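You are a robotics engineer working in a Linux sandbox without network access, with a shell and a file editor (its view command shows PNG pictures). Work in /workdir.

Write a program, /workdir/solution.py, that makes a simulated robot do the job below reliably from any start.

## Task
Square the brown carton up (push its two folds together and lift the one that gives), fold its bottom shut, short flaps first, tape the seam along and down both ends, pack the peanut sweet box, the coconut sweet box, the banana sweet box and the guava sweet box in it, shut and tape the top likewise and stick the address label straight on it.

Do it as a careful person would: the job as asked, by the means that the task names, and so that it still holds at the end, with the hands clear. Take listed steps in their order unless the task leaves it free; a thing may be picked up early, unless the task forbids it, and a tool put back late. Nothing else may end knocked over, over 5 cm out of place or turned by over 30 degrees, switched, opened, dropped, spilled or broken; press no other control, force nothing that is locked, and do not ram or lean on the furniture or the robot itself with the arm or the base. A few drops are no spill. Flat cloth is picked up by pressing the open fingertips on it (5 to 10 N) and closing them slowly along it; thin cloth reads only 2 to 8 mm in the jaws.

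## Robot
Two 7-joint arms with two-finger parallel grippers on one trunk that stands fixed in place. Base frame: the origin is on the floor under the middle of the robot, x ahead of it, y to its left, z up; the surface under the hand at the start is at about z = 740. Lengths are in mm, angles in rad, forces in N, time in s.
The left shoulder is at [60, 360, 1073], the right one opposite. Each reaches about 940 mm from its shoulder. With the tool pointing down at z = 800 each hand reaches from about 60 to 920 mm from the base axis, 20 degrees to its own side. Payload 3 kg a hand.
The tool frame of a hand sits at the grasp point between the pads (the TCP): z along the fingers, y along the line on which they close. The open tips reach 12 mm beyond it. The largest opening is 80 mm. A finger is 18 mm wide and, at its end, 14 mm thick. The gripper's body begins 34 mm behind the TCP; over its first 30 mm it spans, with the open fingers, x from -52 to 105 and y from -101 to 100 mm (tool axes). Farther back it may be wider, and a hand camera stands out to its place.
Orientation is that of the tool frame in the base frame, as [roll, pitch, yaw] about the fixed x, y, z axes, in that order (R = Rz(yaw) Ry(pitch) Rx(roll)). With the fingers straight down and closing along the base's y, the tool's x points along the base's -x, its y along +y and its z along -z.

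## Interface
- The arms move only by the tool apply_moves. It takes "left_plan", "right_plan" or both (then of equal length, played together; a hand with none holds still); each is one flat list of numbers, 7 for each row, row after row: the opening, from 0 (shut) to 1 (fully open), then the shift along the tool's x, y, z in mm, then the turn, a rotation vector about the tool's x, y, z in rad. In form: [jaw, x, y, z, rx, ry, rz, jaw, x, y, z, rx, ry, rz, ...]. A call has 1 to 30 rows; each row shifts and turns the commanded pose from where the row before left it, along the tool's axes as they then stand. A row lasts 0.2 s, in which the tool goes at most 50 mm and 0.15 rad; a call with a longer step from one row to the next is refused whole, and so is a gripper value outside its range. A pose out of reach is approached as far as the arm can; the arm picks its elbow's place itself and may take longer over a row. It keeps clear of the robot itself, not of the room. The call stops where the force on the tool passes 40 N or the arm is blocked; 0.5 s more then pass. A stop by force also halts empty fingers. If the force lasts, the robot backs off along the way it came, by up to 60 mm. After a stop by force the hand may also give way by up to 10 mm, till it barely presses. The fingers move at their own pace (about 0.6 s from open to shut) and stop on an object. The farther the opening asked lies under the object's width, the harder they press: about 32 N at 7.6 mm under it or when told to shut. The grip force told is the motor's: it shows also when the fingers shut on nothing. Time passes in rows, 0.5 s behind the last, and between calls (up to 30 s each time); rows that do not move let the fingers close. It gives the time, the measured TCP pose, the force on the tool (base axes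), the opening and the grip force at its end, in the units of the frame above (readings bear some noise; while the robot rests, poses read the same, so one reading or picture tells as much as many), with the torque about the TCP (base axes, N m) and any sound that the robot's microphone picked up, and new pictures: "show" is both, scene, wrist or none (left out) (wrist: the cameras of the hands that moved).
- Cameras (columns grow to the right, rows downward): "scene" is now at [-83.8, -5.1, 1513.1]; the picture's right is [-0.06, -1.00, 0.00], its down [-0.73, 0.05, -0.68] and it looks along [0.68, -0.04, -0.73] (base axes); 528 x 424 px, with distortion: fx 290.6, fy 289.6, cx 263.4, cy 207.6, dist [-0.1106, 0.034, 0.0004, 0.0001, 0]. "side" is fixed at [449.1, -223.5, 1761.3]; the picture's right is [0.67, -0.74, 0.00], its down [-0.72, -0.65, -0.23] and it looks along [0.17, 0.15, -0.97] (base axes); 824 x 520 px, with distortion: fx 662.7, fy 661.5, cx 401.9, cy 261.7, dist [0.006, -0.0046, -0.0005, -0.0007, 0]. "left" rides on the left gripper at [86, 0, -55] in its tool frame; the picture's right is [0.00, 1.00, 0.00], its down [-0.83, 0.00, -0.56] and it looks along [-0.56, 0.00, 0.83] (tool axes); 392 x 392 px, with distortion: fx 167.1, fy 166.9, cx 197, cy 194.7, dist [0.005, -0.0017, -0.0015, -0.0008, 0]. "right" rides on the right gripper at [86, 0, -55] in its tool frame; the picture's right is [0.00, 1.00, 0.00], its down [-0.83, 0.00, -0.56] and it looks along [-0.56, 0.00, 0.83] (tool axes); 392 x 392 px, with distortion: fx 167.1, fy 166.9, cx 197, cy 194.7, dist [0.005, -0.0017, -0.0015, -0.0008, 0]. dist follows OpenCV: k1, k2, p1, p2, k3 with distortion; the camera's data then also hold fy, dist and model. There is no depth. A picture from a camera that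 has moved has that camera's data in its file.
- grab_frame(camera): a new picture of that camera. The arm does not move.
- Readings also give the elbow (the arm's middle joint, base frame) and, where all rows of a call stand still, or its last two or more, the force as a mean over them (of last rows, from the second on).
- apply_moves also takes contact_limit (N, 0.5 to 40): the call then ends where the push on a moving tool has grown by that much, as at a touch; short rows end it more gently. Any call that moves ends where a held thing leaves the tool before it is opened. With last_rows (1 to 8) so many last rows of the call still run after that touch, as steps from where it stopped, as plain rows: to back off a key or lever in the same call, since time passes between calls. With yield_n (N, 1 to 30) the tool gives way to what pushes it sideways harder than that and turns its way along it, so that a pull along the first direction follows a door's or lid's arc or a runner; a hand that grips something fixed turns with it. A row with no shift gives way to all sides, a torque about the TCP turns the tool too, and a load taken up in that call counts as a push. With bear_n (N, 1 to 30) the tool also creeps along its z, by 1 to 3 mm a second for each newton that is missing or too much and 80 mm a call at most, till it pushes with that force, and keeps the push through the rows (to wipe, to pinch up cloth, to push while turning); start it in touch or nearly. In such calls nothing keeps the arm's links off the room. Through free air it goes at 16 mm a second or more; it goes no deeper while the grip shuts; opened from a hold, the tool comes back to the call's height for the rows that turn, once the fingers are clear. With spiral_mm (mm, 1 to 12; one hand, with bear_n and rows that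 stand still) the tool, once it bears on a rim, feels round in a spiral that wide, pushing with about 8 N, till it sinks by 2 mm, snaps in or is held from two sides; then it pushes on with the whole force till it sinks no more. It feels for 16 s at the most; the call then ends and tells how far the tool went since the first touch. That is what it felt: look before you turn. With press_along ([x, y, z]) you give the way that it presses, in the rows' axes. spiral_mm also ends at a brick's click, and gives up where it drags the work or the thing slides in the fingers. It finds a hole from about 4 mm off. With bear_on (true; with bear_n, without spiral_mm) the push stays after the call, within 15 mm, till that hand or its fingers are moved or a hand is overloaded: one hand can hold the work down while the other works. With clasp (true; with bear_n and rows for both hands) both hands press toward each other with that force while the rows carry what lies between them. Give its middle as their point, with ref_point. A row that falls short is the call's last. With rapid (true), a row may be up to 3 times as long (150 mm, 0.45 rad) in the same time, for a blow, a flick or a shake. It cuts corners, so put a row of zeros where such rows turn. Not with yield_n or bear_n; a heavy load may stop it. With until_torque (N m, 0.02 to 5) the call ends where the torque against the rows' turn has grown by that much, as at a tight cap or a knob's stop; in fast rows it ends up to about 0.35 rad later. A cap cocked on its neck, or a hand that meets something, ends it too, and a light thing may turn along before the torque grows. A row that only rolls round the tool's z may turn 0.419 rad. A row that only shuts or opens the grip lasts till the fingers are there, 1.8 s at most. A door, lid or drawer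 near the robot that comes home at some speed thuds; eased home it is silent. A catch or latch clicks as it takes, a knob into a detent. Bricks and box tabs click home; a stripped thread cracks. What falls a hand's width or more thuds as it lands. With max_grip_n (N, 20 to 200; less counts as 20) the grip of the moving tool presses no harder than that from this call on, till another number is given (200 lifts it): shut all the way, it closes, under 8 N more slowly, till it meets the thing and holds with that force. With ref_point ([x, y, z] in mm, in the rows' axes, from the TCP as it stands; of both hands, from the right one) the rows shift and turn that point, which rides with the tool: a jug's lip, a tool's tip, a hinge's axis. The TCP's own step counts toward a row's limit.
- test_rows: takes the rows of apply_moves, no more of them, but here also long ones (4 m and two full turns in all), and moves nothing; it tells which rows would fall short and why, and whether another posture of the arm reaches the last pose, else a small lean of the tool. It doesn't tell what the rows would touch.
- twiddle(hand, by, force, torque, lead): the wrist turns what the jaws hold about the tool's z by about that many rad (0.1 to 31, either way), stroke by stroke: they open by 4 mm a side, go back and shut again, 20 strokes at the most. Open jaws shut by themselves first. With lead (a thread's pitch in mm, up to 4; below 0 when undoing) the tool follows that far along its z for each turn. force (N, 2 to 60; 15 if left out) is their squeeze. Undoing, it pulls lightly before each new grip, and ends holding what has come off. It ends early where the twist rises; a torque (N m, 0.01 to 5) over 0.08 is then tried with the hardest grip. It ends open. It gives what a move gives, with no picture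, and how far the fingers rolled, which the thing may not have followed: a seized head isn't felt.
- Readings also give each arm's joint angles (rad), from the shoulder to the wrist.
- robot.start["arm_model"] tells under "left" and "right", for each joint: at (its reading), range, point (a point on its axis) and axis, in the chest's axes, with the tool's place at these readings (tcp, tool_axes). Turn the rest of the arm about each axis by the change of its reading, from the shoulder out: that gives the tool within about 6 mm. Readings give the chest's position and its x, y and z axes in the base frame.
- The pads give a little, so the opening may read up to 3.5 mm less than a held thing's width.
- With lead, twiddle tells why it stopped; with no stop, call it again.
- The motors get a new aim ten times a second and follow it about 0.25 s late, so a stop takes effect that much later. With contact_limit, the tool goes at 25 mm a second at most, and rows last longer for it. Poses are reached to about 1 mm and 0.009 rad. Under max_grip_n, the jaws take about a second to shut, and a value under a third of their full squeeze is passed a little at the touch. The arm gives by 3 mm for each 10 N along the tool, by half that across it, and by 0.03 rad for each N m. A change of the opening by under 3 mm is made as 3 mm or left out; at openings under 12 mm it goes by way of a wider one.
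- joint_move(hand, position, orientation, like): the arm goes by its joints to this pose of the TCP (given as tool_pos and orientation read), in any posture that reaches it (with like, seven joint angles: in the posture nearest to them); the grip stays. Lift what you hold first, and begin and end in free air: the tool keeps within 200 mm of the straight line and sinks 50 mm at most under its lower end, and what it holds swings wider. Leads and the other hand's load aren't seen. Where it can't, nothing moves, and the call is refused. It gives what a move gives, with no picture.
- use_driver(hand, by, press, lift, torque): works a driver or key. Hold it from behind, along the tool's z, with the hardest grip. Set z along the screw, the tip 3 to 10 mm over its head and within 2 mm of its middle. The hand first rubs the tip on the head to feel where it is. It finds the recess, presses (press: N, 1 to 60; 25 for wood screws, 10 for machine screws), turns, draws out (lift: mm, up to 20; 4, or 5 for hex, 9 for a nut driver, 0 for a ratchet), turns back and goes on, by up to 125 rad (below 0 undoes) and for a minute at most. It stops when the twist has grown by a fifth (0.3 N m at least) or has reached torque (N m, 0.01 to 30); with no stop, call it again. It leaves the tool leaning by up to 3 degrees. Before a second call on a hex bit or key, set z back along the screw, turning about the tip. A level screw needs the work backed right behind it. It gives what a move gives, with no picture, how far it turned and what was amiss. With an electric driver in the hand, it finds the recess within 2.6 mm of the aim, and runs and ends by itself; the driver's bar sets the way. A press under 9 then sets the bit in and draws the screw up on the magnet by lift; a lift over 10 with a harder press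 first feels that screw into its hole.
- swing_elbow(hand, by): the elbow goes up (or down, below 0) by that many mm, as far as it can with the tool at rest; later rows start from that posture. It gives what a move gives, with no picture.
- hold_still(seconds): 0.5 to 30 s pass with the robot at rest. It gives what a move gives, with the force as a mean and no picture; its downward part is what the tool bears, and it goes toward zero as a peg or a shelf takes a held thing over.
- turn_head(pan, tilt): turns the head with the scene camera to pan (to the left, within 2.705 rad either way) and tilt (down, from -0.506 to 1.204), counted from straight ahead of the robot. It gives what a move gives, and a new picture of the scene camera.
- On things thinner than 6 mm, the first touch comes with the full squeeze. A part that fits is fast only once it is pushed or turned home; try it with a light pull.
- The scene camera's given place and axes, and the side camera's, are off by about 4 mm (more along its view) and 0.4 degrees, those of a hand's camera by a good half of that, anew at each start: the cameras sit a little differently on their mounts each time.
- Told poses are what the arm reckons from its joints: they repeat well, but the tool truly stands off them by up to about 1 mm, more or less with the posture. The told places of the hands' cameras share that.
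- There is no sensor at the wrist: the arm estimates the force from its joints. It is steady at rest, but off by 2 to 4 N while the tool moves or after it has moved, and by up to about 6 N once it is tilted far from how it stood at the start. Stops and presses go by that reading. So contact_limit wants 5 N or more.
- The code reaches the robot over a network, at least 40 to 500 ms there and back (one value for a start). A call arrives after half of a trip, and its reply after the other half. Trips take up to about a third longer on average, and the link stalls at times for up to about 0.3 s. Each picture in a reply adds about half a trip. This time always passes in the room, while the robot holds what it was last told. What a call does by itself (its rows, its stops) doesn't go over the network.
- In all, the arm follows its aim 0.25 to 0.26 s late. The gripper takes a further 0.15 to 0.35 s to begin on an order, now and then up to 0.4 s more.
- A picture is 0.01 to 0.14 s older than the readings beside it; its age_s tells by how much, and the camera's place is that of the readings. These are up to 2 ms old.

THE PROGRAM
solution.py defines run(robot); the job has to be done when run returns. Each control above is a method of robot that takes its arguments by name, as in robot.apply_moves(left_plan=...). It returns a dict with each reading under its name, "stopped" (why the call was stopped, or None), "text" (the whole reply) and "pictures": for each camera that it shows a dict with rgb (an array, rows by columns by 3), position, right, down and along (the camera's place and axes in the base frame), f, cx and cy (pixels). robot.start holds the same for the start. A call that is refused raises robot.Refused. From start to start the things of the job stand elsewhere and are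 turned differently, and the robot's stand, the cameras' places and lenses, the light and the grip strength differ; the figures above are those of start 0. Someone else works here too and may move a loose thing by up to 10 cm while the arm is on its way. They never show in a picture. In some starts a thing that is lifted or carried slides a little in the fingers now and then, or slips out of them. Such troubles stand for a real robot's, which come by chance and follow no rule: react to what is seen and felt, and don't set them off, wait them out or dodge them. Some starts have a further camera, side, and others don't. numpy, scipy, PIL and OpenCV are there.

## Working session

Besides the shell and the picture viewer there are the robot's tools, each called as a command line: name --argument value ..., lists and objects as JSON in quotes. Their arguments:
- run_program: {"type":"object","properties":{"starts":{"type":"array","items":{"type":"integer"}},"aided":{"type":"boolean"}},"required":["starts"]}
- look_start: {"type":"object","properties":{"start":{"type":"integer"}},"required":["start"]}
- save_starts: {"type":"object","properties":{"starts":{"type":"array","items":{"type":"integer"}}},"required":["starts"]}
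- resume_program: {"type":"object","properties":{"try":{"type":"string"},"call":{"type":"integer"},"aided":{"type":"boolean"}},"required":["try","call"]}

Start 0 reads:
t: 0.0
left_tool_pos: [619.5, 204.3, 1064.4]
left_orientation: [3.141, 0.0, 3.139]
left_contact_force: [0.0, 0.0, 0.0]
left_wrist_torque: [0.0, 0.0, 0.0]
left_finger_gap: 79.9
left_grip_force: 0.0
left_joint angles: [0.19, 0.105, 0.084, 1.955, -0.01, 1.082, 0.278]
left_elbow: [170.9, 332.2, 1379.0]
right_tool_pos: [437.1, -311.0, 975.4]
right_orientation: [3.14, -0.002, -3.141]
right_contact_force: [0.0, 0.0, 0.0]
right_wrist_torque: [0.0, 0.0, 0.0]
right_finger_gap: 79.9
right_grip_force: 0.0
right_joint angles: [0.054, -0.367, 0.079, 2.726, 0.042, 0.784, 0.098]
right_elbow: [23.0, -355.1, 1398.0]
chest position: [0.1, -0.0, 1073.1]
chest axes: [[1.0, -0.0002, 0.0], [0.0002, 1.0, 0.0], [0.0, 0.0, 1.0]]
head pan, tilt: [-0.065, 0.824]
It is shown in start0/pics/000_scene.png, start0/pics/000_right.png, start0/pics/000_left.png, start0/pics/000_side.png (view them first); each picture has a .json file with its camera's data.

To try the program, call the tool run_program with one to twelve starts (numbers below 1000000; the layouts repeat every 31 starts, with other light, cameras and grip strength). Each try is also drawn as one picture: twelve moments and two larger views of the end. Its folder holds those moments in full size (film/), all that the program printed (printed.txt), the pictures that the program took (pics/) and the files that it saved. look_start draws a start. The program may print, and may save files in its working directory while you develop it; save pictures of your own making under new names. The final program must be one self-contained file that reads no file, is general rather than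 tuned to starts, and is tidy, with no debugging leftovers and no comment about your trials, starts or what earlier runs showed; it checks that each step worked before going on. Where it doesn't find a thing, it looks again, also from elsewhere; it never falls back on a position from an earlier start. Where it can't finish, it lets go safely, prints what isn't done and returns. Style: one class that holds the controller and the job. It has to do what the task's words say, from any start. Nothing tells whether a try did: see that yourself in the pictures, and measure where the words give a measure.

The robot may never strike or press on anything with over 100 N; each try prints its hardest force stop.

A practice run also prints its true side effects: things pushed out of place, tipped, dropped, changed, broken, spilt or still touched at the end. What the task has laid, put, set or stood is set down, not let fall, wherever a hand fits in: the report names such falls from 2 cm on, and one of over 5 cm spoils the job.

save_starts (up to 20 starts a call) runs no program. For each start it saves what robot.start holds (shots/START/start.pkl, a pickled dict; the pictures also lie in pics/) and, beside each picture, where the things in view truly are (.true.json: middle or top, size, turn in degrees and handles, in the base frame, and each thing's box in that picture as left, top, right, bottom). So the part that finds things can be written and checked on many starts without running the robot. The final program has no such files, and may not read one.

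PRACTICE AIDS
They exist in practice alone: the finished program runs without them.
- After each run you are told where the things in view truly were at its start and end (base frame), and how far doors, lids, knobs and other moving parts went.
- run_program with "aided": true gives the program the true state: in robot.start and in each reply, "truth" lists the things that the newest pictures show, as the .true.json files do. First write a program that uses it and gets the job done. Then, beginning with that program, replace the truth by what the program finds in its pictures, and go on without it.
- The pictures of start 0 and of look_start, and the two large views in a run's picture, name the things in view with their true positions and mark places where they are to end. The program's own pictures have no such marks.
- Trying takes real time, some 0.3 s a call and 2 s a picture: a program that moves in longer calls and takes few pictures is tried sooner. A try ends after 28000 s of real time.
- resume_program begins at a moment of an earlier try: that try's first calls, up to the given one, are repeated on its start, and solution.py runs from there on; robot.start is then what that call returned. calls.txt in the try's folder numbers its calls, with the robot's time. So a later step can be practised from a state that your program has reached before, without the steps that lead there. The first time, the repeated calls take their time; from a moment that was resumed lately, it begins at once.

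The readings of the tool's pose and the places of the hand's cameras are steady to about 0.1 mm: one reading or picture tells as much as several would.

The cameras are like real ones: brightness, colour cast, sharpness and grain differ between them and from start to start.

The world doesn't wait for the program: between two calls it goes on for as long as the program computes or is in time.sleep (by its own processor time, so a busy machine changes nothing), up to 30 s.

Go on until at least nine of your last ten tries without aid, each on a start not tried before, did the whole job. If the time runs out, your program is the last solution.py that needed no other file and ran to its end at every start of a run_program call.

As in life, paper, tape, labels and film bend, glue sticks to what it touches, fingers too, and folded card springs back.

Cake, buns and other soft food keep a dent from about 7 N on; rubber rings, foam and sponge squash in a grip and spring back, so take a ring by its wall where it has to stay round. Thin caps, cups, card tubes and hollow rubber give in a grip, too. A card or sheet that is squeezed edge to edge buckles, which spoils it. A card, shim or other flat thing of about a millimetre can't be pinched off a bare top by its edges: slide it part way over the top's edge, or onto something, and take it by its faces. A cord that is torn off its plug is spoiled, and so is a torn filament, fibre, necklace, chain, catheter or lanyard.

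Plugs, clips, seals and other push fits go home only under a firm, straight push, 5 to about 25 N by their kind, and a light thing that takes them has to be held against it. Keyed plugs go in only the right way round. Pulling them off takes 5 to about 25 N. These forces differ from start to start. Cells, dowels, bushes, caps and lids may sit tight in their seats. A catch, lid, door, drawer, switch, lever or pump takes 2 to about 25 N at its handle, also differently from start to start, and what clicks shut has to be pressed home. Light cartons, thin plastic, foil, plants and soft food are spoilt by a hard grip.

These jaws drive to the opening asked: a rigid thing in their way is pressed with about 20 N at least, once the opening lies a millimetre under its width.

```bash
cd /workdir; ls -laR . | head -100; nproc; free -g; python3 -c "import numpy, scipy, cv2, PIL; print(numpy.__version__, scipy.__version__, cv2.__version__, PIL.__version__)"; python3 --version; pip list 2>/dev/null
```

```text
.:
total 16
drwxr-xr-x  4 agent agent 4096 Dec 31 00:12 .
drwxr-xr-x 22 root  root  4096 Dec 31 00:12 ..
drwxr-xr-x  2 agent agent 4096 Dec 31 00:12 pics
drwxr-xr-x  3 agent agent 4096 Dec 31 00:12 start0

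./pics:
total 8
drwxr-xr-x 2 agent agent 4096 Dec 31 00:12 .
drwxr-xr-x 4 agent agent 4096 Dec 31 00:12 ..

./start0:
total 12
drwxr-xr-x 3 agent agent 4096 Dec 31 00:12 .
drwxr-xr-x 4 agent agent 4096 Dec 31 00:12 ..
drwxr-xr-x 2 agent agent 4096 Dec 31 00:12 pics

./start0/pics:
total 1268
drwxr-xr-x 2 agent agent   4096 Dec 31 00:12 .
drwxr-xr-x 3 agent agent   4096 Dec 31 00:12 ..
-rw-r--r-- 1 agent agent    274 Jan  1  1970 000_left.json
-rw-r--r-- 1 agent agent 252832 Jan  1  1970 000_left.png
-rw-r--r-- 1 agent agent    271 Jan  1  1970 000_right.json
-rw-r--r-- 1 agent agent 180945 Jan  1  1970 000_right.png
-rw-r--r-- 1 agent agent    270 Jan  1  1970 000_scene.json
-rw-r--r-- 1 agent agent 293842 Jan  1  1970 000_scene.png
-rw-r--r-- 1 agent agent    276 Jan  1  1970 000_side.json
-rw-r--r-- 1 agent agent 540132 Jan  1  1970 000_side.png
2
               total        used        free      shared  buff/cache   available
Mem:               3           0           3           0           0           3
Swap:              0           0           0
2.3.5 1.16.1 4.12.0 12.3.0
Python 3.13.15
```

View /workdir/start0/pics/000_scene.png

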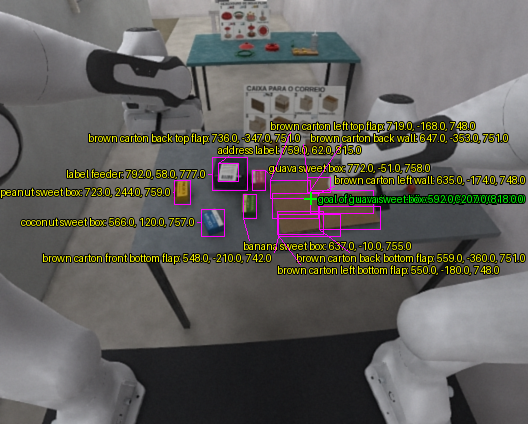

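View /workdir/start0/pics/000_side.png

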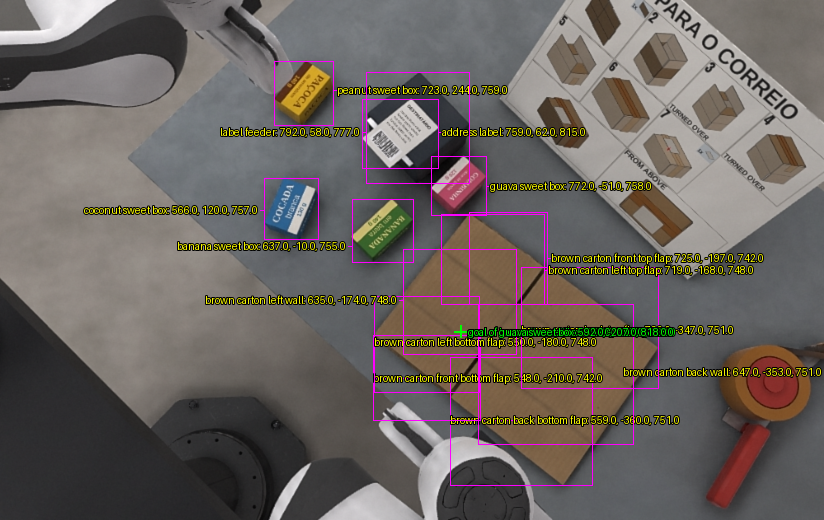

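View /workdir/start0/pics/000_left.png

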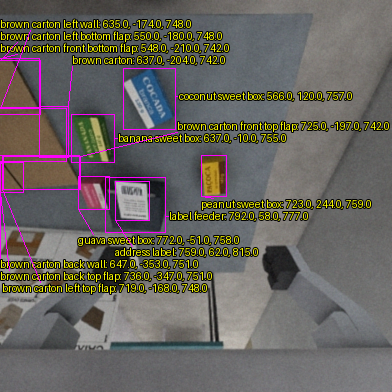

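View /workdir/start0/pics/000_right.png

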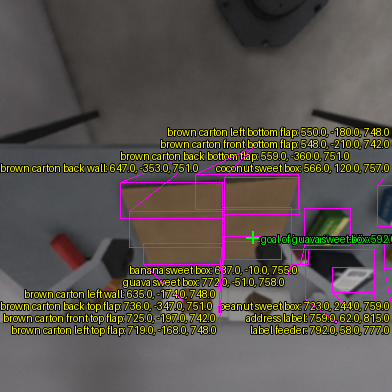

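save_starts --starts '[0,1,2,3,4,5,6,7,8,9,10,11,12,13,14,15,16,17,18,19]'

```text
shots/0: start.pkl, pics/000_scene.true.json, pics/000_right.true.json, pics/000_left.true.json, pics/000_side.true.json
shots/1: start.pkl, pics/000_scene.true.json, pics/000_right.true.json, pics/000_left.true.json, pics/000_side.true.json
shots/2: start.pkl, pics/000_scene.true.json, pics/000_right.true.json, pics/000_left.true.json, pics/000_side.true.json
shots/3: start.pkl, pics/000_scene.true.json, pics/000_right.true.json, pics/000_left.true.json, pics/000_side.true.json
shots/4: start.pkl, pics/000_scene.true.json, pics/000_right.true.json, pics/000_left.true.json, pics/000_side.true.json
shots/5: start.pkl, pics/000_scene.true.json, pics/000_right.true.json, pics/000_left.true.json, pics/000_side.true.json
shots/6: start.pkl, pics/000_scene.true.json, pics/000_right.true.json, pics/000_left.true.json, pics/000_side.true.json
shots/7: start.pkl, pics/000_scene.true.json, pics/000_right.true.json, pics/000_left.true.json, pics/000_side.true.json
shots/8: start.pkl, pics/000_scene.true.json, pics/000_right.true.json, pics/000_left.true.json, pics/000_side.true.json
shots/9: start.pkl, pics/000_scene.true.json, pics/000_right.true.json, pics/000_left.true.json, pics/000_side.true.json
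shots/10: start.pkl, pics/000_scene.true.json, pics/000_right.true.json, pics/000_left.true.json, pics/000_side.true.json
shots/11: start.pkl, pics/000_scene.true.json, pics/000_right.true.json, pics/000_left.true.json, pics/000_side.true.json
shots/12: start.pkl, pics/000_scene.true.json, pics/000_right.true.json, pics/000_left.true.json, pics/000_side.true.json
shots/13: start.pkl, pics/000_scene.true.json, pics/000_right.true.json, pics/000_left.true.json, pics/000_side.true.json
shots/14: start.pkl, pics/000_scene.true.json, pics/000_right.true.json, pics/000_left.true.json, pics/000_side.true.json
shots/15: start.pkl, pics/000_scene.true.json, pics/000_right.true.json, pics/000_left.true.json, pics/000_side.true.json
shots/16: start.pkl, pics/000_scene.true.json, pics/000_right.true.json, pics/000_left.true.json, pics/000_side.true.json
shots/17: start.pkl, pics/000_scene.true.json, pics/000_right.true.json, pics/000_left.true.json, pics/000_side.true.json
shots/18: start.pkl, pics/000_scene.true.json, pics/000_right.true.json, pics/000_left.true.json, pics/000_side.true.json
shots/19: start.pkl, pics/000_scene.true.json, pics/000_right.true.json, pics/000_left.true.json, pics/000_side.true.json
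```

```bash
cd /workdir; cat start0/pics/*.json; ls -R shots | head -40
```

```text
{"position": [534.0, 204.9, 1119.7], "right": [0.0011, 1.0, -0.0013], "down": [0.8261, -0.0002, 0.5635], "along": [0.5635, -0.0018, -0.8261], "f": 167.1, "cx": 197.0, "cy": 194.7, "fy": 166.9, "dist": [0.005, -0.0017, -0.0015, -0.0008, 0], "model": "radial", "age_s": 0.091}{"position": [352.0, -311.2, 1030.5], "right": [0.0009, 1.0, 0.0003], "down": [0.8278, -0.0009, 0.561], "along": [0.561, -0.0003, -0.8278], "f": 167.1, "cx": 197.0, "cy": 194.7, "fy": 166.9, "dist": [0.005, -0.0017, -0.0015, -0.0008, 0], "model": "radial", "age_s": 0.12}{"position": [-83.8, -5.1, 1513.1], "right": [-0.064, -0.9979, 0.0], "down": [-0.7321, 0.047, -0.6796], "along": [0.6782, -0.0435, -0.7336], "f": 290.6, "cx": 263.4, "cy": 207.6, "fy": 289.6, "dist": [-0.1106, 0.034, 0.0004, 0.0001, 0], "model": "radial", "age_s": 0.11}{"position": [449.1, -223.5, 1761.3], "right": [0.6678, -0.7443, 0.0], "down": [-0.7248, -0.6503, -0.2274], "along": [0.1692, 0.1518, -0.9738], "f": 662.7, "cx": 401.9, "cy": 261.7, "fy": 661.5, "dist": [0.006, -0.0046, -0.0005, -0.0007, 0], "model": "radial", "age_s": 0.087}shots:
0
1
10
11
12
13
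14
15
16
17
18
19
2
3
4
5
6
7
8
9

shots/0:
pics
start.pkl

shots/0/pics:
000_left.json
000_left.png
000_left.true.json
000_right.json
000_right.png
000_right.true.json
000_scene.json
000_scene.png
000_scene.true.json
000_side.json
000_side.png
000_side.true.json
```

```bash
cd /workdir; cat shots/0/pics/000_side.true.json; echo; python3 -c "
import pickle
d=pickle.load(open('shots/0/start.pkl','rb'))
for k,v in d.items():
    if k=='pictures':
        for c,p in v.items(): print(c,{a:(b if a!='rgb' else b.shape) for a,b in p.items()})
    else: print(k,':',v)
"
```

```text
{"time_s": 0.0, "things": [{"name": "brown carton", "centre": [637.0, -204.0, 742.0], "size": [210.0, 101.0, 4.0], "yaw": -86.0, "tilt": 0, "foot_top_z": [740.0, 743.0]}, {"name": "peanut sweet box", "centre": [723.0, 244.0, 759.0], "size": [85.0, 52.0, 38.0], "yaw": -174.0, "tilt": 0, "foot_top_z": [740.0, 778.0], "box": [274, 61, 333, 125]}, {"name": "brown carton inside", "top": [592.0, -207.0, 818.0], "size": [198.0, 138.0], "yaw": -86.0}, {"name": "coconut sweet box", "centre": [566.0, 120.0, 757.0], "size": [80.0, 55.0, 34.0], "yaw": 22.0, "tilt": 0, "foot_top_z": [740.0, 774.0], "box": [264, 178, 318, 239]}, {"name": "banana sweet box", "centre": [637.0, -10.0, 755.0], "size": [88.0, 48.0, 30.0], "yaw": 176.0, "tilt": 0, "foot_top_z": [740.0, 770.0], "box": [352, 199, 413, 262]}, {"name": "guava sweet box", "centre": [772.0, -51.0, 758.0], "size": [75.0, 50.0, 36.0], "yaw": 178.0, "tilt": 0, "foot_top_z": [740.0, 776.0], "box": [431, 156, 486, 215]}, {"name": "address label", "centre": [759.0, 62.0, 815.0], "size": [64.0, 100.0, 0.0], "yaw": -97.0, "tilt": 0, "foot_top_z": [814.0, 816.0], "box": [362, 99, 438, 168]}, {"name": "brown carton back bottom flap", "centre": [559.0, -360.0, 751.0],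 "handles": [[532.0, -396.0, 751.0]], "moves": "turns", "axis": [0.07, -1.0, 0.0], "pivot": [597.0, -357.0, 751.0], "now": 0.0, "shut_open": [90.0, 0.0], "box": [450, 357, 592, 485]}, {"name": "brown carton front bottom flap", "centre": [548.0, -210.0, 742.0], "handles": [[516.0, -178.0, 742.0]], "moves": "turns", "axis": [-0.07, 1.0, 0.0], "pivot": [586.0, -207.0, 742.0], "now": 0.0, "shut_open": [90.0, 0.0], "box": [373, 335, 480, 420]}, {"name": "brown carton left bottom flap", "centre": [550.0, -180.0, 748.0], "handles": [[522.0, -206.0, 749.0]], "moves": "turns", "axis": [0.07, -1.0, 0.03], "pivot": [588.0, -177.0, 748.0], "now": 0.0, "shut_open": [90.0, 0.0], "box": [374, 296, 479, 392]}, {"name": "brown carton back wall", "centre": [647.0, -353.0, 751.0], "moves": "turns", "axis": [-1.0, -0.07, 0.0], "pivot": [655.0, -458.0, 749.0], "now": 178.0, "shut_open": [90.0, 0.0], "box": [478, 304, 633, 444]}, {"name": "brown carton left wall", "centre": [635.0, -174.0, 748.0], "moves": "turns", "axis": [-1.0, -0.07, 0.0], "pivot": [640.0, -249.0, 749.0], "now": 2.0, "shut_open": [90.0, 0.0], "box": [403, 249, 516, 354]}, {"name": "label feeder", "centre": [792.0, 58.0, 777.0], "size": [120.0, 118.0, 75.0], "yaw": -97.0, "tilt": 0, "foot_top_z": [740.0, 815.0], "box": [366, 72, 469, 183]}, {"name": "brown carton back top flap", "centre": [736.0, -347.0, 751.0], "handles": [[766.0, -345.0, 751.0]], "moves": "turns", "axis": [-0.07, 1.0, 0.0], "pivot": [698.0, -350.0, 751.0], "now": 0.0, "shut_open": [90.0, 0.0], "box": [521, 267, 658, 388]}, {"name": "brown carton front top flap", "centre": [725.0, -197.0, 742.0], "handles": [[755.0, -195.0, 742.0]], "moves": "turns", "axis": [0.07, -1.0, 0.0], "pivot": [687.0, -200.0, 742.0], "now": 0.0, "shut_open": [90.0, 0.0], "box": [469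, 212, 547, 304]}, {"name": "brown carton left top flap", "centre": [719.0, -168.0, 748.0], "handles": [[749.0, -166.0, 748.0]], "moves": "turns", "axis": [-0.07, 1.0, -0.03], "pivot": [681.0, -170.0, 748.0], "now": 0.0, "shut_open": [90.0, 0.0], "box": [441, 214, 544, 304]}]}
stopped : None
text : t: 0.0
left_tool_pos: [619.5, 204.3, 1064.4]
left_orientation: [3.141, 0.0, 3.139]
left_contact_force: [0.0, 0.0, 0.0]
left_wrist_torque: [0.0, 0.0, 0.0]
left_finger_gap: 79.9
left_grip_force: 0.0
left_joint angles: [0.19, 0.105, 0.084, 1.955, -0.01, 1.082, 0.278]
left_elbow: [170.9, 332.2, 1379.0]
right_tool_pos: [437.1, -311.0, 975.4]
right_orientation: [3.14, -0.002, -3.141]
right_contact_force: [0.0, 0.0, 0.0]
right_wrist_torque: [0.0, 0.0, 0.0]
right_finger_gap: 79.9
right_grip_force: 0.0
right_joint angles: [0.054, -0.367, 0.079, 2.726, 0.042, 0.784, 0.098]
right_elbow: [23.0, -355.1, 1398.0]
chest position: [0.1, -0.0, 1073.1]
chest axes: [[1.0, -0.0002, 0.0], [0.0002, 1.0, 0.0], [0.0, 0.0, 1.0]]
head pan, tilt: [-0.065, 0.824]
t : 0.0
left_tool_pos : [619.5, 204.3, 1064.4]
left_orientation : [3.141, 0.0, 3.139]
left_contact_force : [0.0, 0.0, 0.0]
left_wrist_torque : [0.0, 0.0, 0.0]
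left_finger_gap : 79.9
left_grip_force : 0.0
left_joint angles : [0.19, 0.105, 0.084, 1.955, -0.01, 1.082, 0.278]
left_elbow : [170.9, 332.2, 1379.0]
right_tool_pos : [437.1, -311.0, 975.4]
right_orientation : [3.14, -0.002, -3.141]
right_contact_force : [0.0, 0.0, 0.0]
right_wrist_torque : [0.0, 0.0, 0.0]
right_finger_gap : 79.9
right_grip_force : 0.0
right_joint angles : [0.054, -0.367, 0.079, 2.726, 0.042, 0.784, 0.098]
right_elbow : [23.0, -355.1, 1398.0]
chest position : [0.1, -0.0, 1073.1]
chest axes : [[1.0, -0.0002, 0.0], [0.0002, 1.0, 0.0], [0.0, 0.0, 1.0]]
head pan, tilt : [-0.065, 0.824]
scene {'position': array([ -83.8,   -5.1, 1513.1]), 'right': array([-0.064 , -0.9979,  0.    ]), 'down': array([-0.7321,  0.047 , -0.6796]), 'along': array([ 0.6782, -0.0435, -0.7336]), 'f': 290.6, 'cx': 263.4, 'cy': 207.6, 'fy': 289.6, 'dist': array([-1.106e-01,  3.400e-02,  4.000e-04,  1.000e-04,  0.000e+00]), 'model': 'radial', 'age_s': 0.11, 'rgb': (424, 528, 3)}
right {'position': array([ 352. , -311.2, 1030.5]), 'right': array([9.e-04, 1.e+00, 3.e-04]), 'down': array([ 0.8278, -0.0009,  0.561 ]), 'along': array([ 5.610e-01, -3.000e-04, -8.278e-01]), 'f': 167.1, 'cx': 197.0, 'cy': 194.7, 'fy': 166.9, 'dist': array([ 0.005 , -0.0017, -0.0015, -0.0008,  0.    ]), 'model': 'radial', 'age_s': 0.12, 'rgb': (392, 392, 3)}
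left {'position': array([ 534. ,  204.9, 1119.7]), 'right': array([ 0.0011,  1.    , -0.0013]), 'down': array([ 8.261e-01, -2.000e-04,  5.635e-01]), 'along': array([ 0.5635, -0.0018, -0.8261]), 'f': 167.1, 'cx': 197.0, 'cy': 194.7, 'fy': 166.9, 'dist': array([ 0.005 , -0.0017, -0.0015, -0.0008,  0.    ]), 'model': 'radial', 'age_s': 0.091, 'rgb': (392, 392, 3)}
side {'position': array([ 449.1, -223.5, 1761.3]), 'right': array([ 0.6678, -0.7443,  0.    ]), 'down': array([-0.7248, -0.6503, -0.2274]), 'along': array([ 0.1692,  0.1518, -0.9738]), 'f': 662.7, 'cx': 401.9, 'cy': 261.7, 'fy': 661.5, 'dist': array([ 0.006 , -0.0046, -0.0005, -0.0007,  0.    ]), 'model': 'radial', 'age_s': 0.087, 'rgb': (520, 824, 3)}
arm_model : {'left': {'at': [0.18972, 0.10437, 0.0843, 1.95512, -0.00977, 1.08228, 0.27716], 'range': [[-2.86234, 2.86234], [-1.72788, 1.72788], [-2.86234, 2.86234], [0.10472, 3.03687], [-2.86234, 2.86234], [-0.57596, 3.12414], [-3.64774, 2.07694]], 'point': [[60.0, 360.0, 0.0], [60.0, 360.0, 0.0], [92.3, 353.8, 314.3], [171.3, 331.5, 305.7], [534.8, 228.6, 198.4], [534.8, 228.6, 198.4], [619.5, 204.4, 91.4]], 'axis': [[0.0, 0.0, -1.0], [0.1886, 0.9821, 0.0], [-0.1024, 0.0197, -0.9946], [0.2701, 0.9628, -0.0088], [-0.8492, 0.2425, 0.4691], [0.2746, 0.9616, -0.0002], [-0.0001, 0.0002, 1.0]], 'slides': [False, False, False, False, False, False, False], 'tcp': [619.5, 204.4, -8.6], 'tool_axes': [[-1.0, 0.001, -0.0001], [0.001, 1.0, -0.0002], [0.0001, -0.0002, -1.0]]}, 'right': {'at': [0.05393, -0.36582, 0.07871, 2.72638, 0.04171, 0.78295, 0.09844], 'range': [[-2.86234, 2.86234], [-1.72788, 1.72788], [-2.86234, 2.86234], [0.10472, 3.03687], [-2.86234, 2.86234], [-0.57596, 3.12414], [-3.64774, 2.07694]], 'point': [[60.0, -360.0, 0.0], [60.0, -360.0, 0.0], [-52.9, -366.1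, 295.1], [23.5, -355.5, 324.5], [350.3, -319.7, 109.6], [350.3, -319.7, 109.6], [437.6, -311.0, 2.4]], 'axis': [[0.0, 0.0, 1.0], [-0.0538, 0.9986, 0.0], [-0.3572, -0.0193, 0.9338], [-0.127, 0.9915, -0.0281], [0.7001, 0.0695, -0.7106], [-0.0975, 0.9952, 0.0012], [-0.0026, 0.001, -1.0]], 'slides': [False, False, False, False, False, False, False], 'tcp': [437.3, -310.9, -97.6], 'tool_axes': [[-1.0, 0.0007, 0.0026], [0.0007, 1.0, 0.001], [-0.0026, 0.001, -1.0]]}}
```

View /workdir/shots/0/pics/000_side.png

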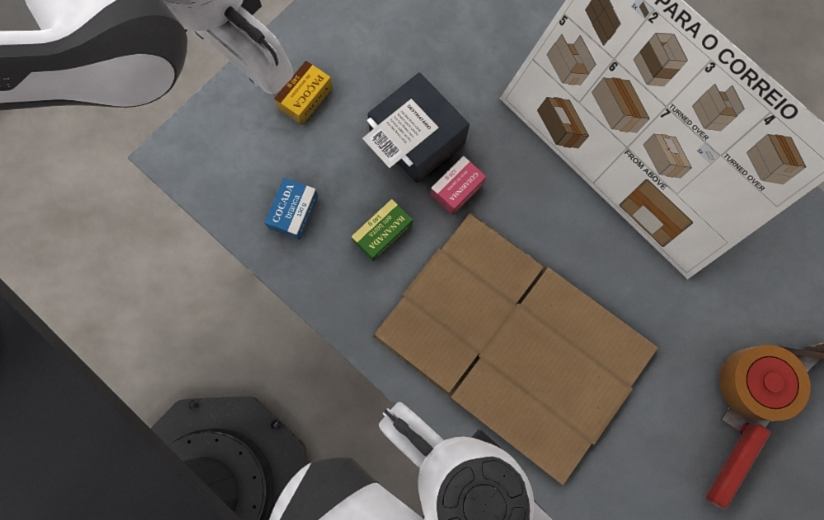

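save_starts --starts '[20,21,22,23,24,25,26,27,28,29,30]'

```text
shots/20: start.pkl, pics/000_scene.true.json, pics/000_right.true.json, pics/000_left.true.json, pics/000_side.true.json
shots/21: start.pkl, pics/000_scene.true.json, pics/000_right.true.json, pics/000_left.true.json, pics/000_side.true.json
shots/22: start.pkl, pics/000_scene.true.json, pics/000_right.true.json, pics/000_left.true.json, pics/000_side.true.json
shots/23: start.pkl, pics/000_scene.true.json, pics/000_right.true.json, pics/000_left.true.json, pics/000_side.true.json
shots/24: start.pkl, pics/000_scene.true.json, pics/000_right.true.json, pics/000_left.true.json, pics/000_side.true.json
shots/25: start.pkl, pics/000_scene.true.json, pics/000_right.true.json, pics/000_left.true.json, pics/000_side.true.json
shots/26: start.pkl, pics/000_scene.true.json, pics/000_right.true.json, pics/000_left.true.json, pics/000_side.true.json
shots/27: start.pkl, pics/000_scene.true.json, pics/000_right.true.json, pics/000_left.true.json, pics/000_side.true.json
shots/28: start.pkl, pics/000_scene.true.json, pics/000_right.true.json, pics/000_left.true.json, pics/000_side.true.json
shots/29: start.pkl, pics/000_scene.true.json, pics/000_right.true.json, pics/000_left.true.json, pics/000_side.true.json
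shots/30: start.pkl, pics/000_scene.true.json, pics/000_right.true.json, pics/000_left.true.json, pics/000_side.true.json
```

```bash
cd /workdir; mkdir -p v; cat > mont.py <<'E'
import sys
from PIL import Image, ImageDraw
def mont(files,out,cols,scale=1,labels=None):
    ims=[Image.open(f).convert('RGB') if isinstance(f,str) else f for f in files]
    w=int(max(i.width for i in ims)*scale);h=int(max(i.height for i in ims)*scale)
    rows=(len(ims)+cols-1)//cols
    M=Image.new('RGB',(w*cols,h*rows))
    for k,i in enumerate(ims):
        i=i.resize((int(i.width*scale),int(i.height*scale)),Image.LANCZOS)
        d=ImageDraw.Draw(i); d.text((3,3),labels[k] if labels else (files[k][-30:] if isinstance(files[k],str) else str(k)),fill=(255,255,0))
        M.paste(i,((k%cols)*w,(k//cols)*h))
    M.save(out)
if __name__=='__main__':
    mont(sys.argv[4:],sys.argv[1],int(sys.argv[2]),float(sys.argv[3]))
E
python3 mont.py v/a.png 3 0.7 $(for i in 1 2 3 4 5 6 7 8 9 10 11 12; do echo shots/$i/pics/000_side.png; done)
python3 - <<'E'
import json,glob,pickle
for s in range(31):
    T={}
    for f in glob.glob(f'shots/{s}/pics/*.true.json'):
        for t in json.load(open(f))['things']: T[t['name']]=t
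    d=pickle.load(open(f'shots/{s}/start.pkl','rb'))
    print(s, list(d['pictures']), d['chest position'], d['pictures']['scene']['rgb'].shape, d['pictures']['left']['rgb'].shape, round(d['pictures']['left']['f']))
    for n,t in T.items():
        if 'flap' in n or 'wall' in n: continue
        if s<3 or n in('brown carton','tape gun','label feeder') or 'tape' in n:
            print('    ',n,t.get('centre',t.get('top')),t.get('size'),t.get('yaw'),t.get('tilt'),t.get('foot_top_z'),t.get('handles'))
E
```

```text
0 ['scene', 'right', 'left', 'side'] [0.1, -0.0, 1073.1] (424, 528, 3) (392, 392, 3) 167
     brown carton [637.0, -204.0, 742.0] [210.0, 101.0, 4.0] -86.0 0 [740.0, 743.0] None
     peanut sweet box [723.0, 244.0, 759.0] [85.0, 52.0, 38.0] -174.0 0 [740.0, 778.0] None
     brown carton inside [592.0, -207.0, 818.0] [198.0, 138.0] -86.0 None None None
     coconut sweet box [566.0, 120.0, 757.0] [80.0, 55.0, 34.0] 22.0 0 [740.0, 774.0] None
     banana sweet box [637.0, -10.0, 755.0] [88.0, 48.0, 30.0] 176.0 0 [740.0, 770.0] None
     guava sweet box [772.0, -51.0, 758.0] [75.0, 50.0, 36.0] 178.0 0 [740.0, 776.0] None
     address label [759.0, 62.0, 815.0] [64.0, 100.0, 0.0] -97.0 0 [814.0, 816.0] None
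     label feeder [792.0, 58.0, 777.0] [120.0, 118.0, 75.0] -97.0 0 [740.0, 815.0] None
1 ['scene', 'right', 'left', 'side'] [0.1, 0.1, 1072.9] (424, 528, 3) (392, 392, 3) 167
     peanut sweet box [590.0, -40.0, 759.0] [85.0, 52.0, 38.0] -87.0 0 [740.0, 778.0] None
     brown carton inside [763.0, -187.0, 818.0] [198.0, 138.0] -179.0 None None None
     coconut sweet box [552.0, 102.0, 757.0] [80.0, 55.0, 34.0] -16.0 0 [740.0, 774.0] None
     banana sweet box [721.0, -27.0, 755.0] [88.0, 48.0, 30.0] -173.0 0 [740.0, 770.0] None
     guava sweet box [662.0, 116.0, 758.0] [75.0, 50.0, 36.0] 82.0 0 [740.0, 776.0] None
     address label [813.0, 10.0, 815.0] [64.0, 100.0, 0.0] -90.0 0 [814.0, 816.0] None
2 ['scene', 'right', 'left', 'side'] [-0.2, 0.2, 1073.1] (424, 528, 3) (392, 392, 3) 167
     brown carton [669.0, -178.0, 742.0] [210.0, 101.0, 4.0] -99.0 0 [740.0, 743.0] None
     peanut sweet box [563.0, 56.0, 759.0] [85.0, 52.0, 38.0] -23.0 0 [740.0, 778.0] None
     brown carton inside [625.0, -171.0, 818.0] [198.0, 138.0] -99.0 None None None
     coconut sweet box [578.0, 203.0, 757.0] [80.0, 55.0, 34.0] 140.0 0 [740.0, 774.0] None
     banana sweet box [695.0, 19.0, 755.0] [88.0, 48.0, 30.0] -178.0 0 [740.0, 770.0] None
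     guava sweet box [686.0, 258.0, 758.0] [75.0, 50.0, 36.0] -164.0 0 [740.0, 776.0] None
     address label [813.0, 110.0, 815.0] [64.0, 100.0, 0.0] -90.0 0 [814.0, 816.0] None
     red tape gun [714.0, -566.0, 769.0] [307.0, 125.0, 58.0] 10.0 0 [740.0, 798.0] [[625.0, -599.0, 769.0]]
3 ['scene', 'right', 'left', 'side'] [-0.2, -0.2, 1073.0] (424, 528, 3) (392, 392, 3) 167
     brown carton [628.0, -229.0, 742.0] [210.0, 101.0, 4.0] -79.0 0 [740.0, 743.0] None
     red tape gun [768.0, -648.0, 769.0] [307.0, 125.0, 58.0] 15.0 0 [740.0, 798.0] [[682.0, -689.0, 769.0]]
4 ['scene', 'right', 'left', 'side'] [0.1, -0.1, 1072.9] (424, 528, 3) (392, 392, 3) 167
     brown carton [657.0, -71.0, 742.0] [210.0, 101.0, 4.0] -94.0 0 [740.0, 743.0] None
5 ['scene', 'right', 'left', 'side'] [-0.1, -0.0, 1073.1] (424, 528, 3) (392, 392, 3) 167
     label feeder [688.0, -34.0, 777.0] [120.0, 118.0, 75.0] -76.0 0 [740.0, 815.0] None
6 ['scene', 'right', 'left', 'side'] [-0.2, 0.2, 1073.0] (424, 528, 3) (392, 392, 3) 167
     label feeder [810.0, 278.0, 777.0] [120.0, 118.0, 75.0] -83.0 0 [740.0, 815.0] None
7 ['scene', 'right', 'left', 'side'] [0.1, -0.1, 1073.2] (424, 528, 3) (392, 392, 3) 167
     brown carton [575.0, -213.0, 742.0] [210.0, 101.0, 4.0] -78.0 0 [740.0, 743.0] None
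     label feeder [704.0, 215.0, 777.0] [120.0, 118.0, 75.0] -90.0 0 [740.0, 815.0] None
8 ['scene', 'right', 'left', 'side'] [0.0, -0.2, 1073.1] (424, 528, 3) (392, 392, 3) 167
     brown carton [678.0, -287.0, 742.0] [210.0, 101.0, 4.0] -92.0 0 [740.0, 743.0] None
     label feeder [863.0, -8.0, 777.0] [120.0, 118.0, 75.0] -72.0 0 [740.0, 815.0] None
9 ['scene', 'right', 'left', 'side'] [0.1, -0.0, 1072.8] (424, 528, 3) (392, 392, 3) 167
     brown carton [722.0, -158.0, 742.0] [210.0, 101.0, 4.0] -102.0 0 [740.0, 743.0] None
     red tape gun [864.0, -450.0, 769.0] [307.0, 125.0, 58.0] 5.0 0 [740.0, 798.0] [[772.0, -475.0, 769.0]]
10 ['scene', 'right', 'left', 'side'] [0.1, -0.0, 1072.8] (424, 528, 3) (392, 392, 3) 167
     brown carton [600.0, -55.0, 742.0] [210.0, 101.0, 4.0] -90.0 0 [740.0, 743.0] None
     label feeder [746.0, 210.0, 777.0] [120.0, 118.0, 75.0] -90.0 0 [740.0, 815.0] None
11 ['scene', 'right', 'left', 'side'] [0.4, -0.1, 1073.0] (424, 528, 3) (392, 392, 3) 167
     brown carton [666.0, -113.0, 742.0] [210.0, 101.0, 4.0] -76.0 0 [740.0, 743.0] None
     label feeder [807.0, 238.0, 777.0] [120.0, 118.0, 75.0] -77.0 0 [740.0, 815.0] None
12 ['scene', 'right', 'left', 'side'] [-0.1, -0.0, 1072.9] (424, 528, 3) (392, 392, 3) 167
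     brown carton [635.0, -167.0, 742.0] [210.0, 101.0, 4.0] -85.0 0 [740.0, 743.0] None
     label feeder [832.0, 81.0, 777.0] [120.0, 118.0, 75.0] -107.0 0 [740.0, 815.0] None
13 ['scene', 'right', 'left', 'side'] [-0.0, 0.1, 1073.0] (424, 528, 3) (392, 392, 3) 167
     brown carton [668.0, -212.0, 742.0] [210.0, 101.0, 4.0] -80.0 0 [740.0, 743.0] None
     label feeder [780.0, 21.0, 777.0] [120.0, 118.0, 75.0] -72.0 0 [740.0, 815.0] None
14 ['scene', 'right', 'left', 'side'] [-0.0, -0.2, 1073.2] (424, 528, 3) (392, 392, 3) 167
     brown carton [696.0, -270.0, 742.0] [210.0, 101.0, 4.0] -84.0 0 [740.0, 743.0] None
     label feeder [851.0, 6.0, 777.0] [120.0, 118.0, 75.0] -79.0 0 [740.0, 815.0] None
15 ['scene', 'right', 'left', 'side'] [-0.1, -0.1, 1073.0] (424, 528, 3) (392, 392, 3) 167
     brown carton [570.0, -301.0, 742.0] [210.0, 101.0, 4.0] -69.0 0 [740.0, 743.0] None
     label feeder [840.0, -14.0, 777.0] [120.0, 118.0, 75.0] -100.0 0 [740.0, 815.0] None
16 ['scene', 'right', 'left', 'side'] [-0.0, 0.1, 1072.9] (424, 528, 3) (392, 392, 3) 167
     brown carton [580.0, -289.0, 742.0] [210.0, 101.0, 4.0] -57.0 0 [740.0, 743.0] None
     label feeder [854.0, -88.0, 777.0] [120.0, 118.0, 75.0] -62.0 0 [740.0, 815.0] None
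17 ['scene', 'right', 'left', 'side'] [-0.1, -0.1, 1073.0] (424, 528, 3) (392, 392, 3) 167
     brown carton [700.0, -205.0, 742.0] [210.0, 101.0, 4.0] -90.0 0 [740.0, 743.0] None
     label feeder [846.0, 60.0, 777.0] [120.0, 118.0, 75.0] -90.0 0 [740.0, 815.0] None
18 ['scene', 'right', 'left', 'side'] [0.1, -0.1, 1072.9] (424, 528, 3) (392, 392, 3) 167
     brown carton [668.0, -228.0, 742.0] [210.0, 101.0, 4.0] -99.0 0 [740.0, 743.0] None
     label feeder [846.0, 60.0, 777.0] [120.0, 118.0, 75.0] -90.0 0 [740.0, 815.0] None
19 ['scene', 'right', 'left', 'side'] [-0.0, -0.0, 1073.1] (424, 528, 3) (392, 392, 3) 167
     brown carton [726.0, -192.0, 742.0] [210.0, 101.0, 4.0] -88.0 0 [740.0, 743.0] None
     label feeder [795.0, 40.0, 777.0] [120.0, 118.0, 75.0] -97.0 0 [740.0, 815.0] None
20 ['scene', 'right', 'left', 'side'] [0.1, 0.1, 1072.9] (424, 528, 3) (392, 392, 3) 167
21 ['scene', 'right', 'left', 'side'] [-0.1, -0.1, 1073.0] (424, 528, 3) (392, 392, 3) 167
     brown carton [563.0, -313.0, 742.0] [210.0, 101.0, 4.0] -25.0 0 [740.0, 743.0] None
     label feeder [799.0, 61.0, 777.0] [120.0, 118.0, 75.0] -61.0 0 [740.0, 815.0] None
22 ['scene', 'right', 'left', 'side'] [-0.1, -0.0, 1072.9] (424, 528, 3) (392, 392, 3) 167
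     brown carton [556.0, -105.0, 742.0] [210.0, 101.0, 4.0] -90.0 0 [740.0, 743.0] None
     label feeder [746.0, 110.0, 777.0] [120.0, 118.0, 75.0] -90.0 0 [740.0, 815.0] None
     red tape gun [614.0, -566.0, 769.0] [307.0, 125.0, 58.0] 10.0 0 [740.0, 798.0] [[525.0, -599.0, 769.0]]
23 ['scene', 'right', 'left', 'side'] [0.1, 0.1, 1073.0] (424, 528, 3) (392, 392, 3) 167
     brown carton [719.0, -199.0, 742.0] [210.0, 101.0, 4.0] -73.0 0 [740.0, 743.0] None
24 ['scene', 'right', 'left', 'side'] [-0.2, -0.0, 1073.1] (424, 528, 3) (392, 392, 3) 167
     red tape gun [485.0, -483.0, 769.0] [307.0, 125.0, 58.0] 24.0 0 [740.0, 798.0] [[407.0, -537.0, 769.0]]
     label feeder [657.0, 116.0, 777.0] [120.0, 118.0, 75.0] -83.0 0 [740.0, 815.0] None
25 ['scene', 'right', 'left', 'side'] [0.1, 0.1, 1072.9] (424, 528, 3) (392, 392, 3) 167
     brown carton [546.0, -188.0, 742.0] [210.0, 101.0, 4.0] -103.0 0 [740.0, 743.0] None
     label feeder [748.0, 177.0, 777.0] [120.0, 118.0, 75.0] -90.0 0 [740.0, 815.0] None
26 ['scene', 'right', 'left', 'side'] [0.1, -0.1, 1073.0] (424, 528, 3) (392, 392, 3) 167
     brown carton [409.0, -249.0, 742.0] [210.0, 101.0, 4.0] -101.0 0 [740.0, 743.0] None
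     label feeder [665.0, -18.0, 777.0] [120.0, 118.0, 75.0] -72.0 0 [740.0, 815.0] None
27 ['scene', 'right', 'left', 'side'] [-0.0, -0.1, 1072.9] (424, 528, 3) (392, 392, 3) 167
     brown carton [710.0, -268.0, 742.0] [210.0, 101.0, 4.0] -64.0 0 [740.0, 743.0] None
     label feeder [902.0, -38.0, 777.0] [120.0, 118.0, 75.0] -90.0 0 [740.0, 815.0] None
28 ['scene', 'right', 'left', 'side'] [0.1, 0.0, 1073.0] (424, 528, 3) (392, 392, 3) 167
     brown carton [700.0, -55.0, 742.0] [210.0, 101.0, 4.0] -90.0 0 [740.0, 743.0] None
29 ['scene', 'right', 'left', 'side'] [0.0, -0.2, 1072.8] (424, 528, 3) (392, 392, 3) 167
     brown carton [722.0, -128.0, 742.0] [210.0, 101.0, 4.0] -97.0 0 [740.0, 743.0] None
30 ['scene', 'right', 'left', 'side'] [-0.1, 0.1, 1072.9] (424, 528, 3) (392, 392, 3) 167
     label feeder [725.0, 12.0, 777.0] [120.0, 118.0, 75.0] -122.0 0 [740.0, 815.0] None
     red tape gun [603.0, -632.0, 769.0] [307.0, 125.0, 58.0] 7.0 0 [740.0, 798.0] [[513.0, -661.0, 769.0]]
```

View /workdir/v/a.png

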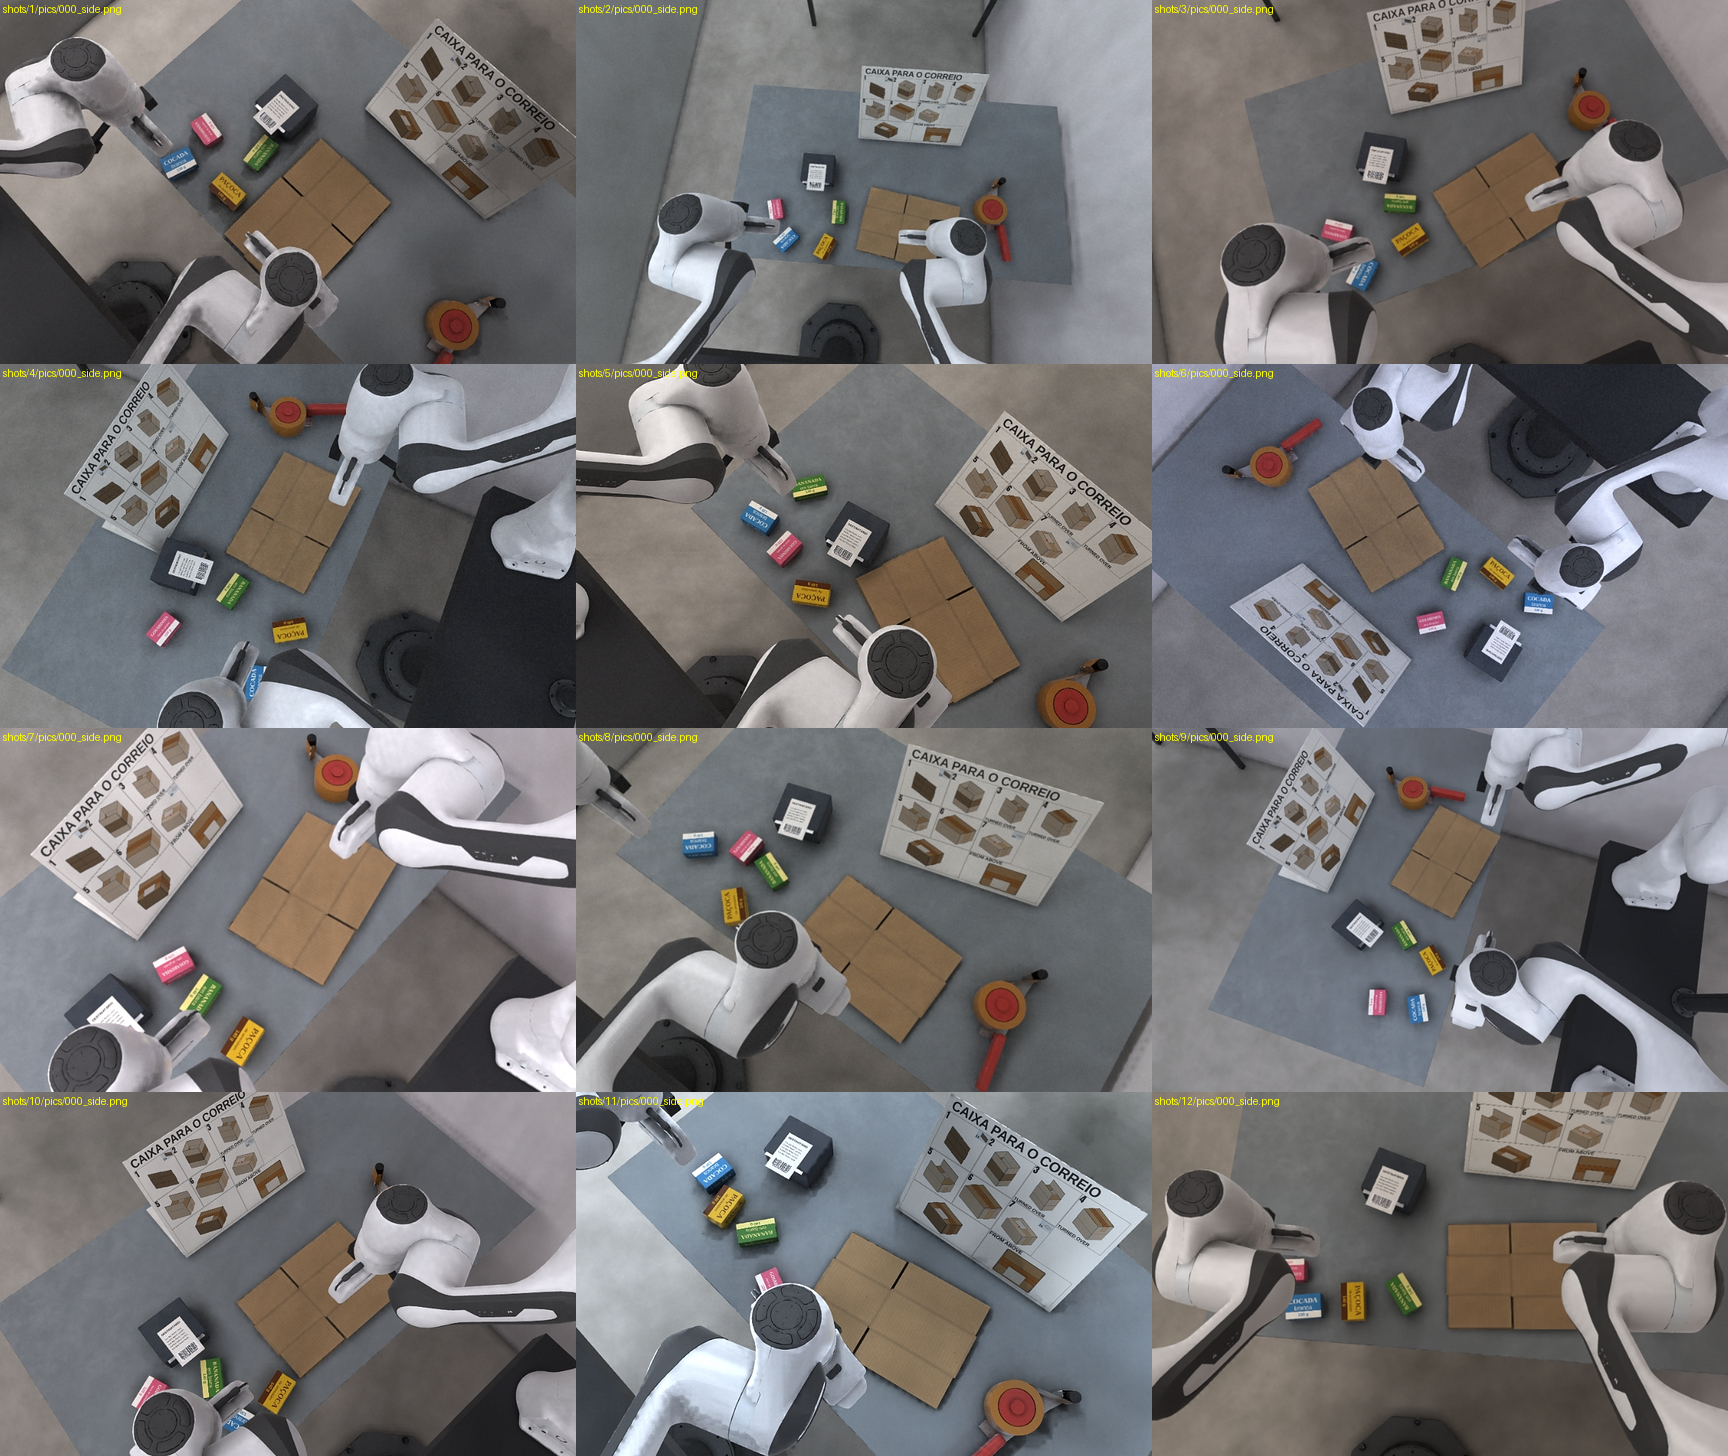

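```bash
cd /workdir; python3 mont.py v/a.png 4 0.55 $(for i in $(seq 13 30); do echo shots/$i/pics/000_side.png; done)
python3 - <<'E'
from PIL import Image
i=Image.open('shots/11/pics/000_side.png').crop((430,0,824,330)).resize((394*4,330*4),Image.LANCZOS); i.save('v/b.png')
E
cat shots/2/pics/000_side.true.json
```

```text
{"time_s": 0.0, "things": [{"name": "brown carton", "centre": [669.0, -178.0, 742.0], "size": [210.0, 101.0, 4.0], "yaw": -99.0, "tilt": 0, "foot_top_z": [740.0, 743.0]}, {"name": "peanut sweet box", "centre": [563.0, 56.0, 759.0], "size": [85.0, 52.0, 38.0], "yaw": -23.0, "tilt": 0, "foot_top_z": [740.0, 778.0], "box": [339, 333, 374, 373]}, {"name": "brown carton inside", "top": [625.0, -171.0, 818.0], "size": [198.0, 138.0], "yaw": -99.0}, {"name": "coconut sweet box", "centre": [578.0, 203.0, 757.0], "size": [80.0, 55.0, 34.0], "yaw": 140.0, "tilt": 0, "foot_top_z": [740.0, 774.0], "box": [282, 323, 321, 360]}, {"name": "banana sweet box", "centre": [695.0, 19.0, 755.0], "size": [88.0, 48.0, 30.0], "yaw": -178.0, "tilt": 0, "foot_top_z": [740.0, 770.0], "box": [366, 286, 386, 321]}, {"name": "guava sweet box", "centre": [686.0, 258.0, 758.0], "size": [75.0, 50.0, 36.0], "yaw": -164.0, "tilt": 0, "foot_top_z": [740.0, 776.0], "box": [274, 283, 300, 314]}, {"name": "address label", "centre": [813.0, 110.0, 815.0], "size": [64.0, 100.0, 0.0], "yaw": -90.0, "tilt": 0, "foot_top_z": [814.0, 816.0], "box": [329, 234, 358, 272]}, {"name": "brown carton back wall", "centre": [645.0, -326.0, 751.0], "moves": "turns", "axis": [-0.99, 0.16, 0.0], "pivot": [628.0, -430.0, 749.0], "now": 178.0, "shut_open": [90.0, 0.0], "box": [460, 304, 507, 352]}, {"name": "brown carton back bottom flap", "centre": [557.0, -312.0, 751.0], "handles": [[522.0, -341.0, 751.0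]], "moves": "turns", "axis": [-0.16, -0.99, 0.0], "pivot": [595.0, -318.0, 751.0], "now": 0.0, "shut_open": [90.0, 0.0], "box": [456, 346, 526, 376]}, {"name": "brown carton front bottom flap", "centre": [581.0, -164.0, 742.0], "handles": [[557.0, -125.0, 742.0]], "moves": "turns", "axis": [0.16, 0.99, 0.0], "pivot": [619.0, -170.0, 742.0], "now": 0.0, "shut_open": [90.0, 0.0], "box": [400, 342, 461, 371]}, {"name": "brown carton back top flap", "centre": [732.0, -340.0, 751.0], "handles": [[762.0, -345.0, 751.0]], "moves": "turns", "axis": [0.16, 0.99, 0.0], "pivot": [695.0, -334.0, 751.0], "now": 0.0, "shut_open": [90.0, 0.0], "box": [470, 278, 550, 314]}, {"name": "brown carton left wall", "centre": [673.0, -148.0, 748.0], "moves": "turns", "axis": [-0.99, 0.16, 0.0], "pivot": [661.0, -222.0, 749.0], "now": 2.0, "shut_open": [90.0, 0.0], "box": [406, 293, 469, 341]}, {"name": "brown carton left bottom flap", "centre": [590.0, -135.0, 748.0], "handles": [[556.0, -154.0, 749.0]], "moves": "turns", "axis": [-0.16, -0.99, 0.03], "pivot": [627.0, -141.0, 748.0], "now": 0.0, "shut_open": [90.0, 0.0], "box": [400, 327, 460, 369]}, {"name": "brown carton front top flap", "centre": [756.0, -192.0, 742.0], "handles": [[786.0, -197.0, 742.0]], "moves": "turns", "axis": [-0.16, -0.99, 0.0], "pivot": [719.0, -186.0, 742.0], "now": 0.0, "shut_open": [90.0, 0.0], "box": [422, 267, 475, 305]}, {"name": "brown carton left top flap", "centre": [757.0, -162.0, 748.0], "handles": [[787.0, -167.0, 748.0]], "moves": "turns", "axis": [0.16, 0.99, -0.03], "pivot": [720.0, -156.0, 748.0], "now": 0.0, "shut_open": [90.0, 0.0], "box": [416, 267, 474, 306]}, {"name": "red tape gun", "centre": [714.0, -566.0, 769.0], "size": [307.0, 125.0, 58.0], "yaw": 10.0, "tilt": 0, "foot_top_z": [740.0, 798.0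], "handles": [[625.0, -599.0, 769.0]], "box": [567, 253, 623, 374]}]}
```

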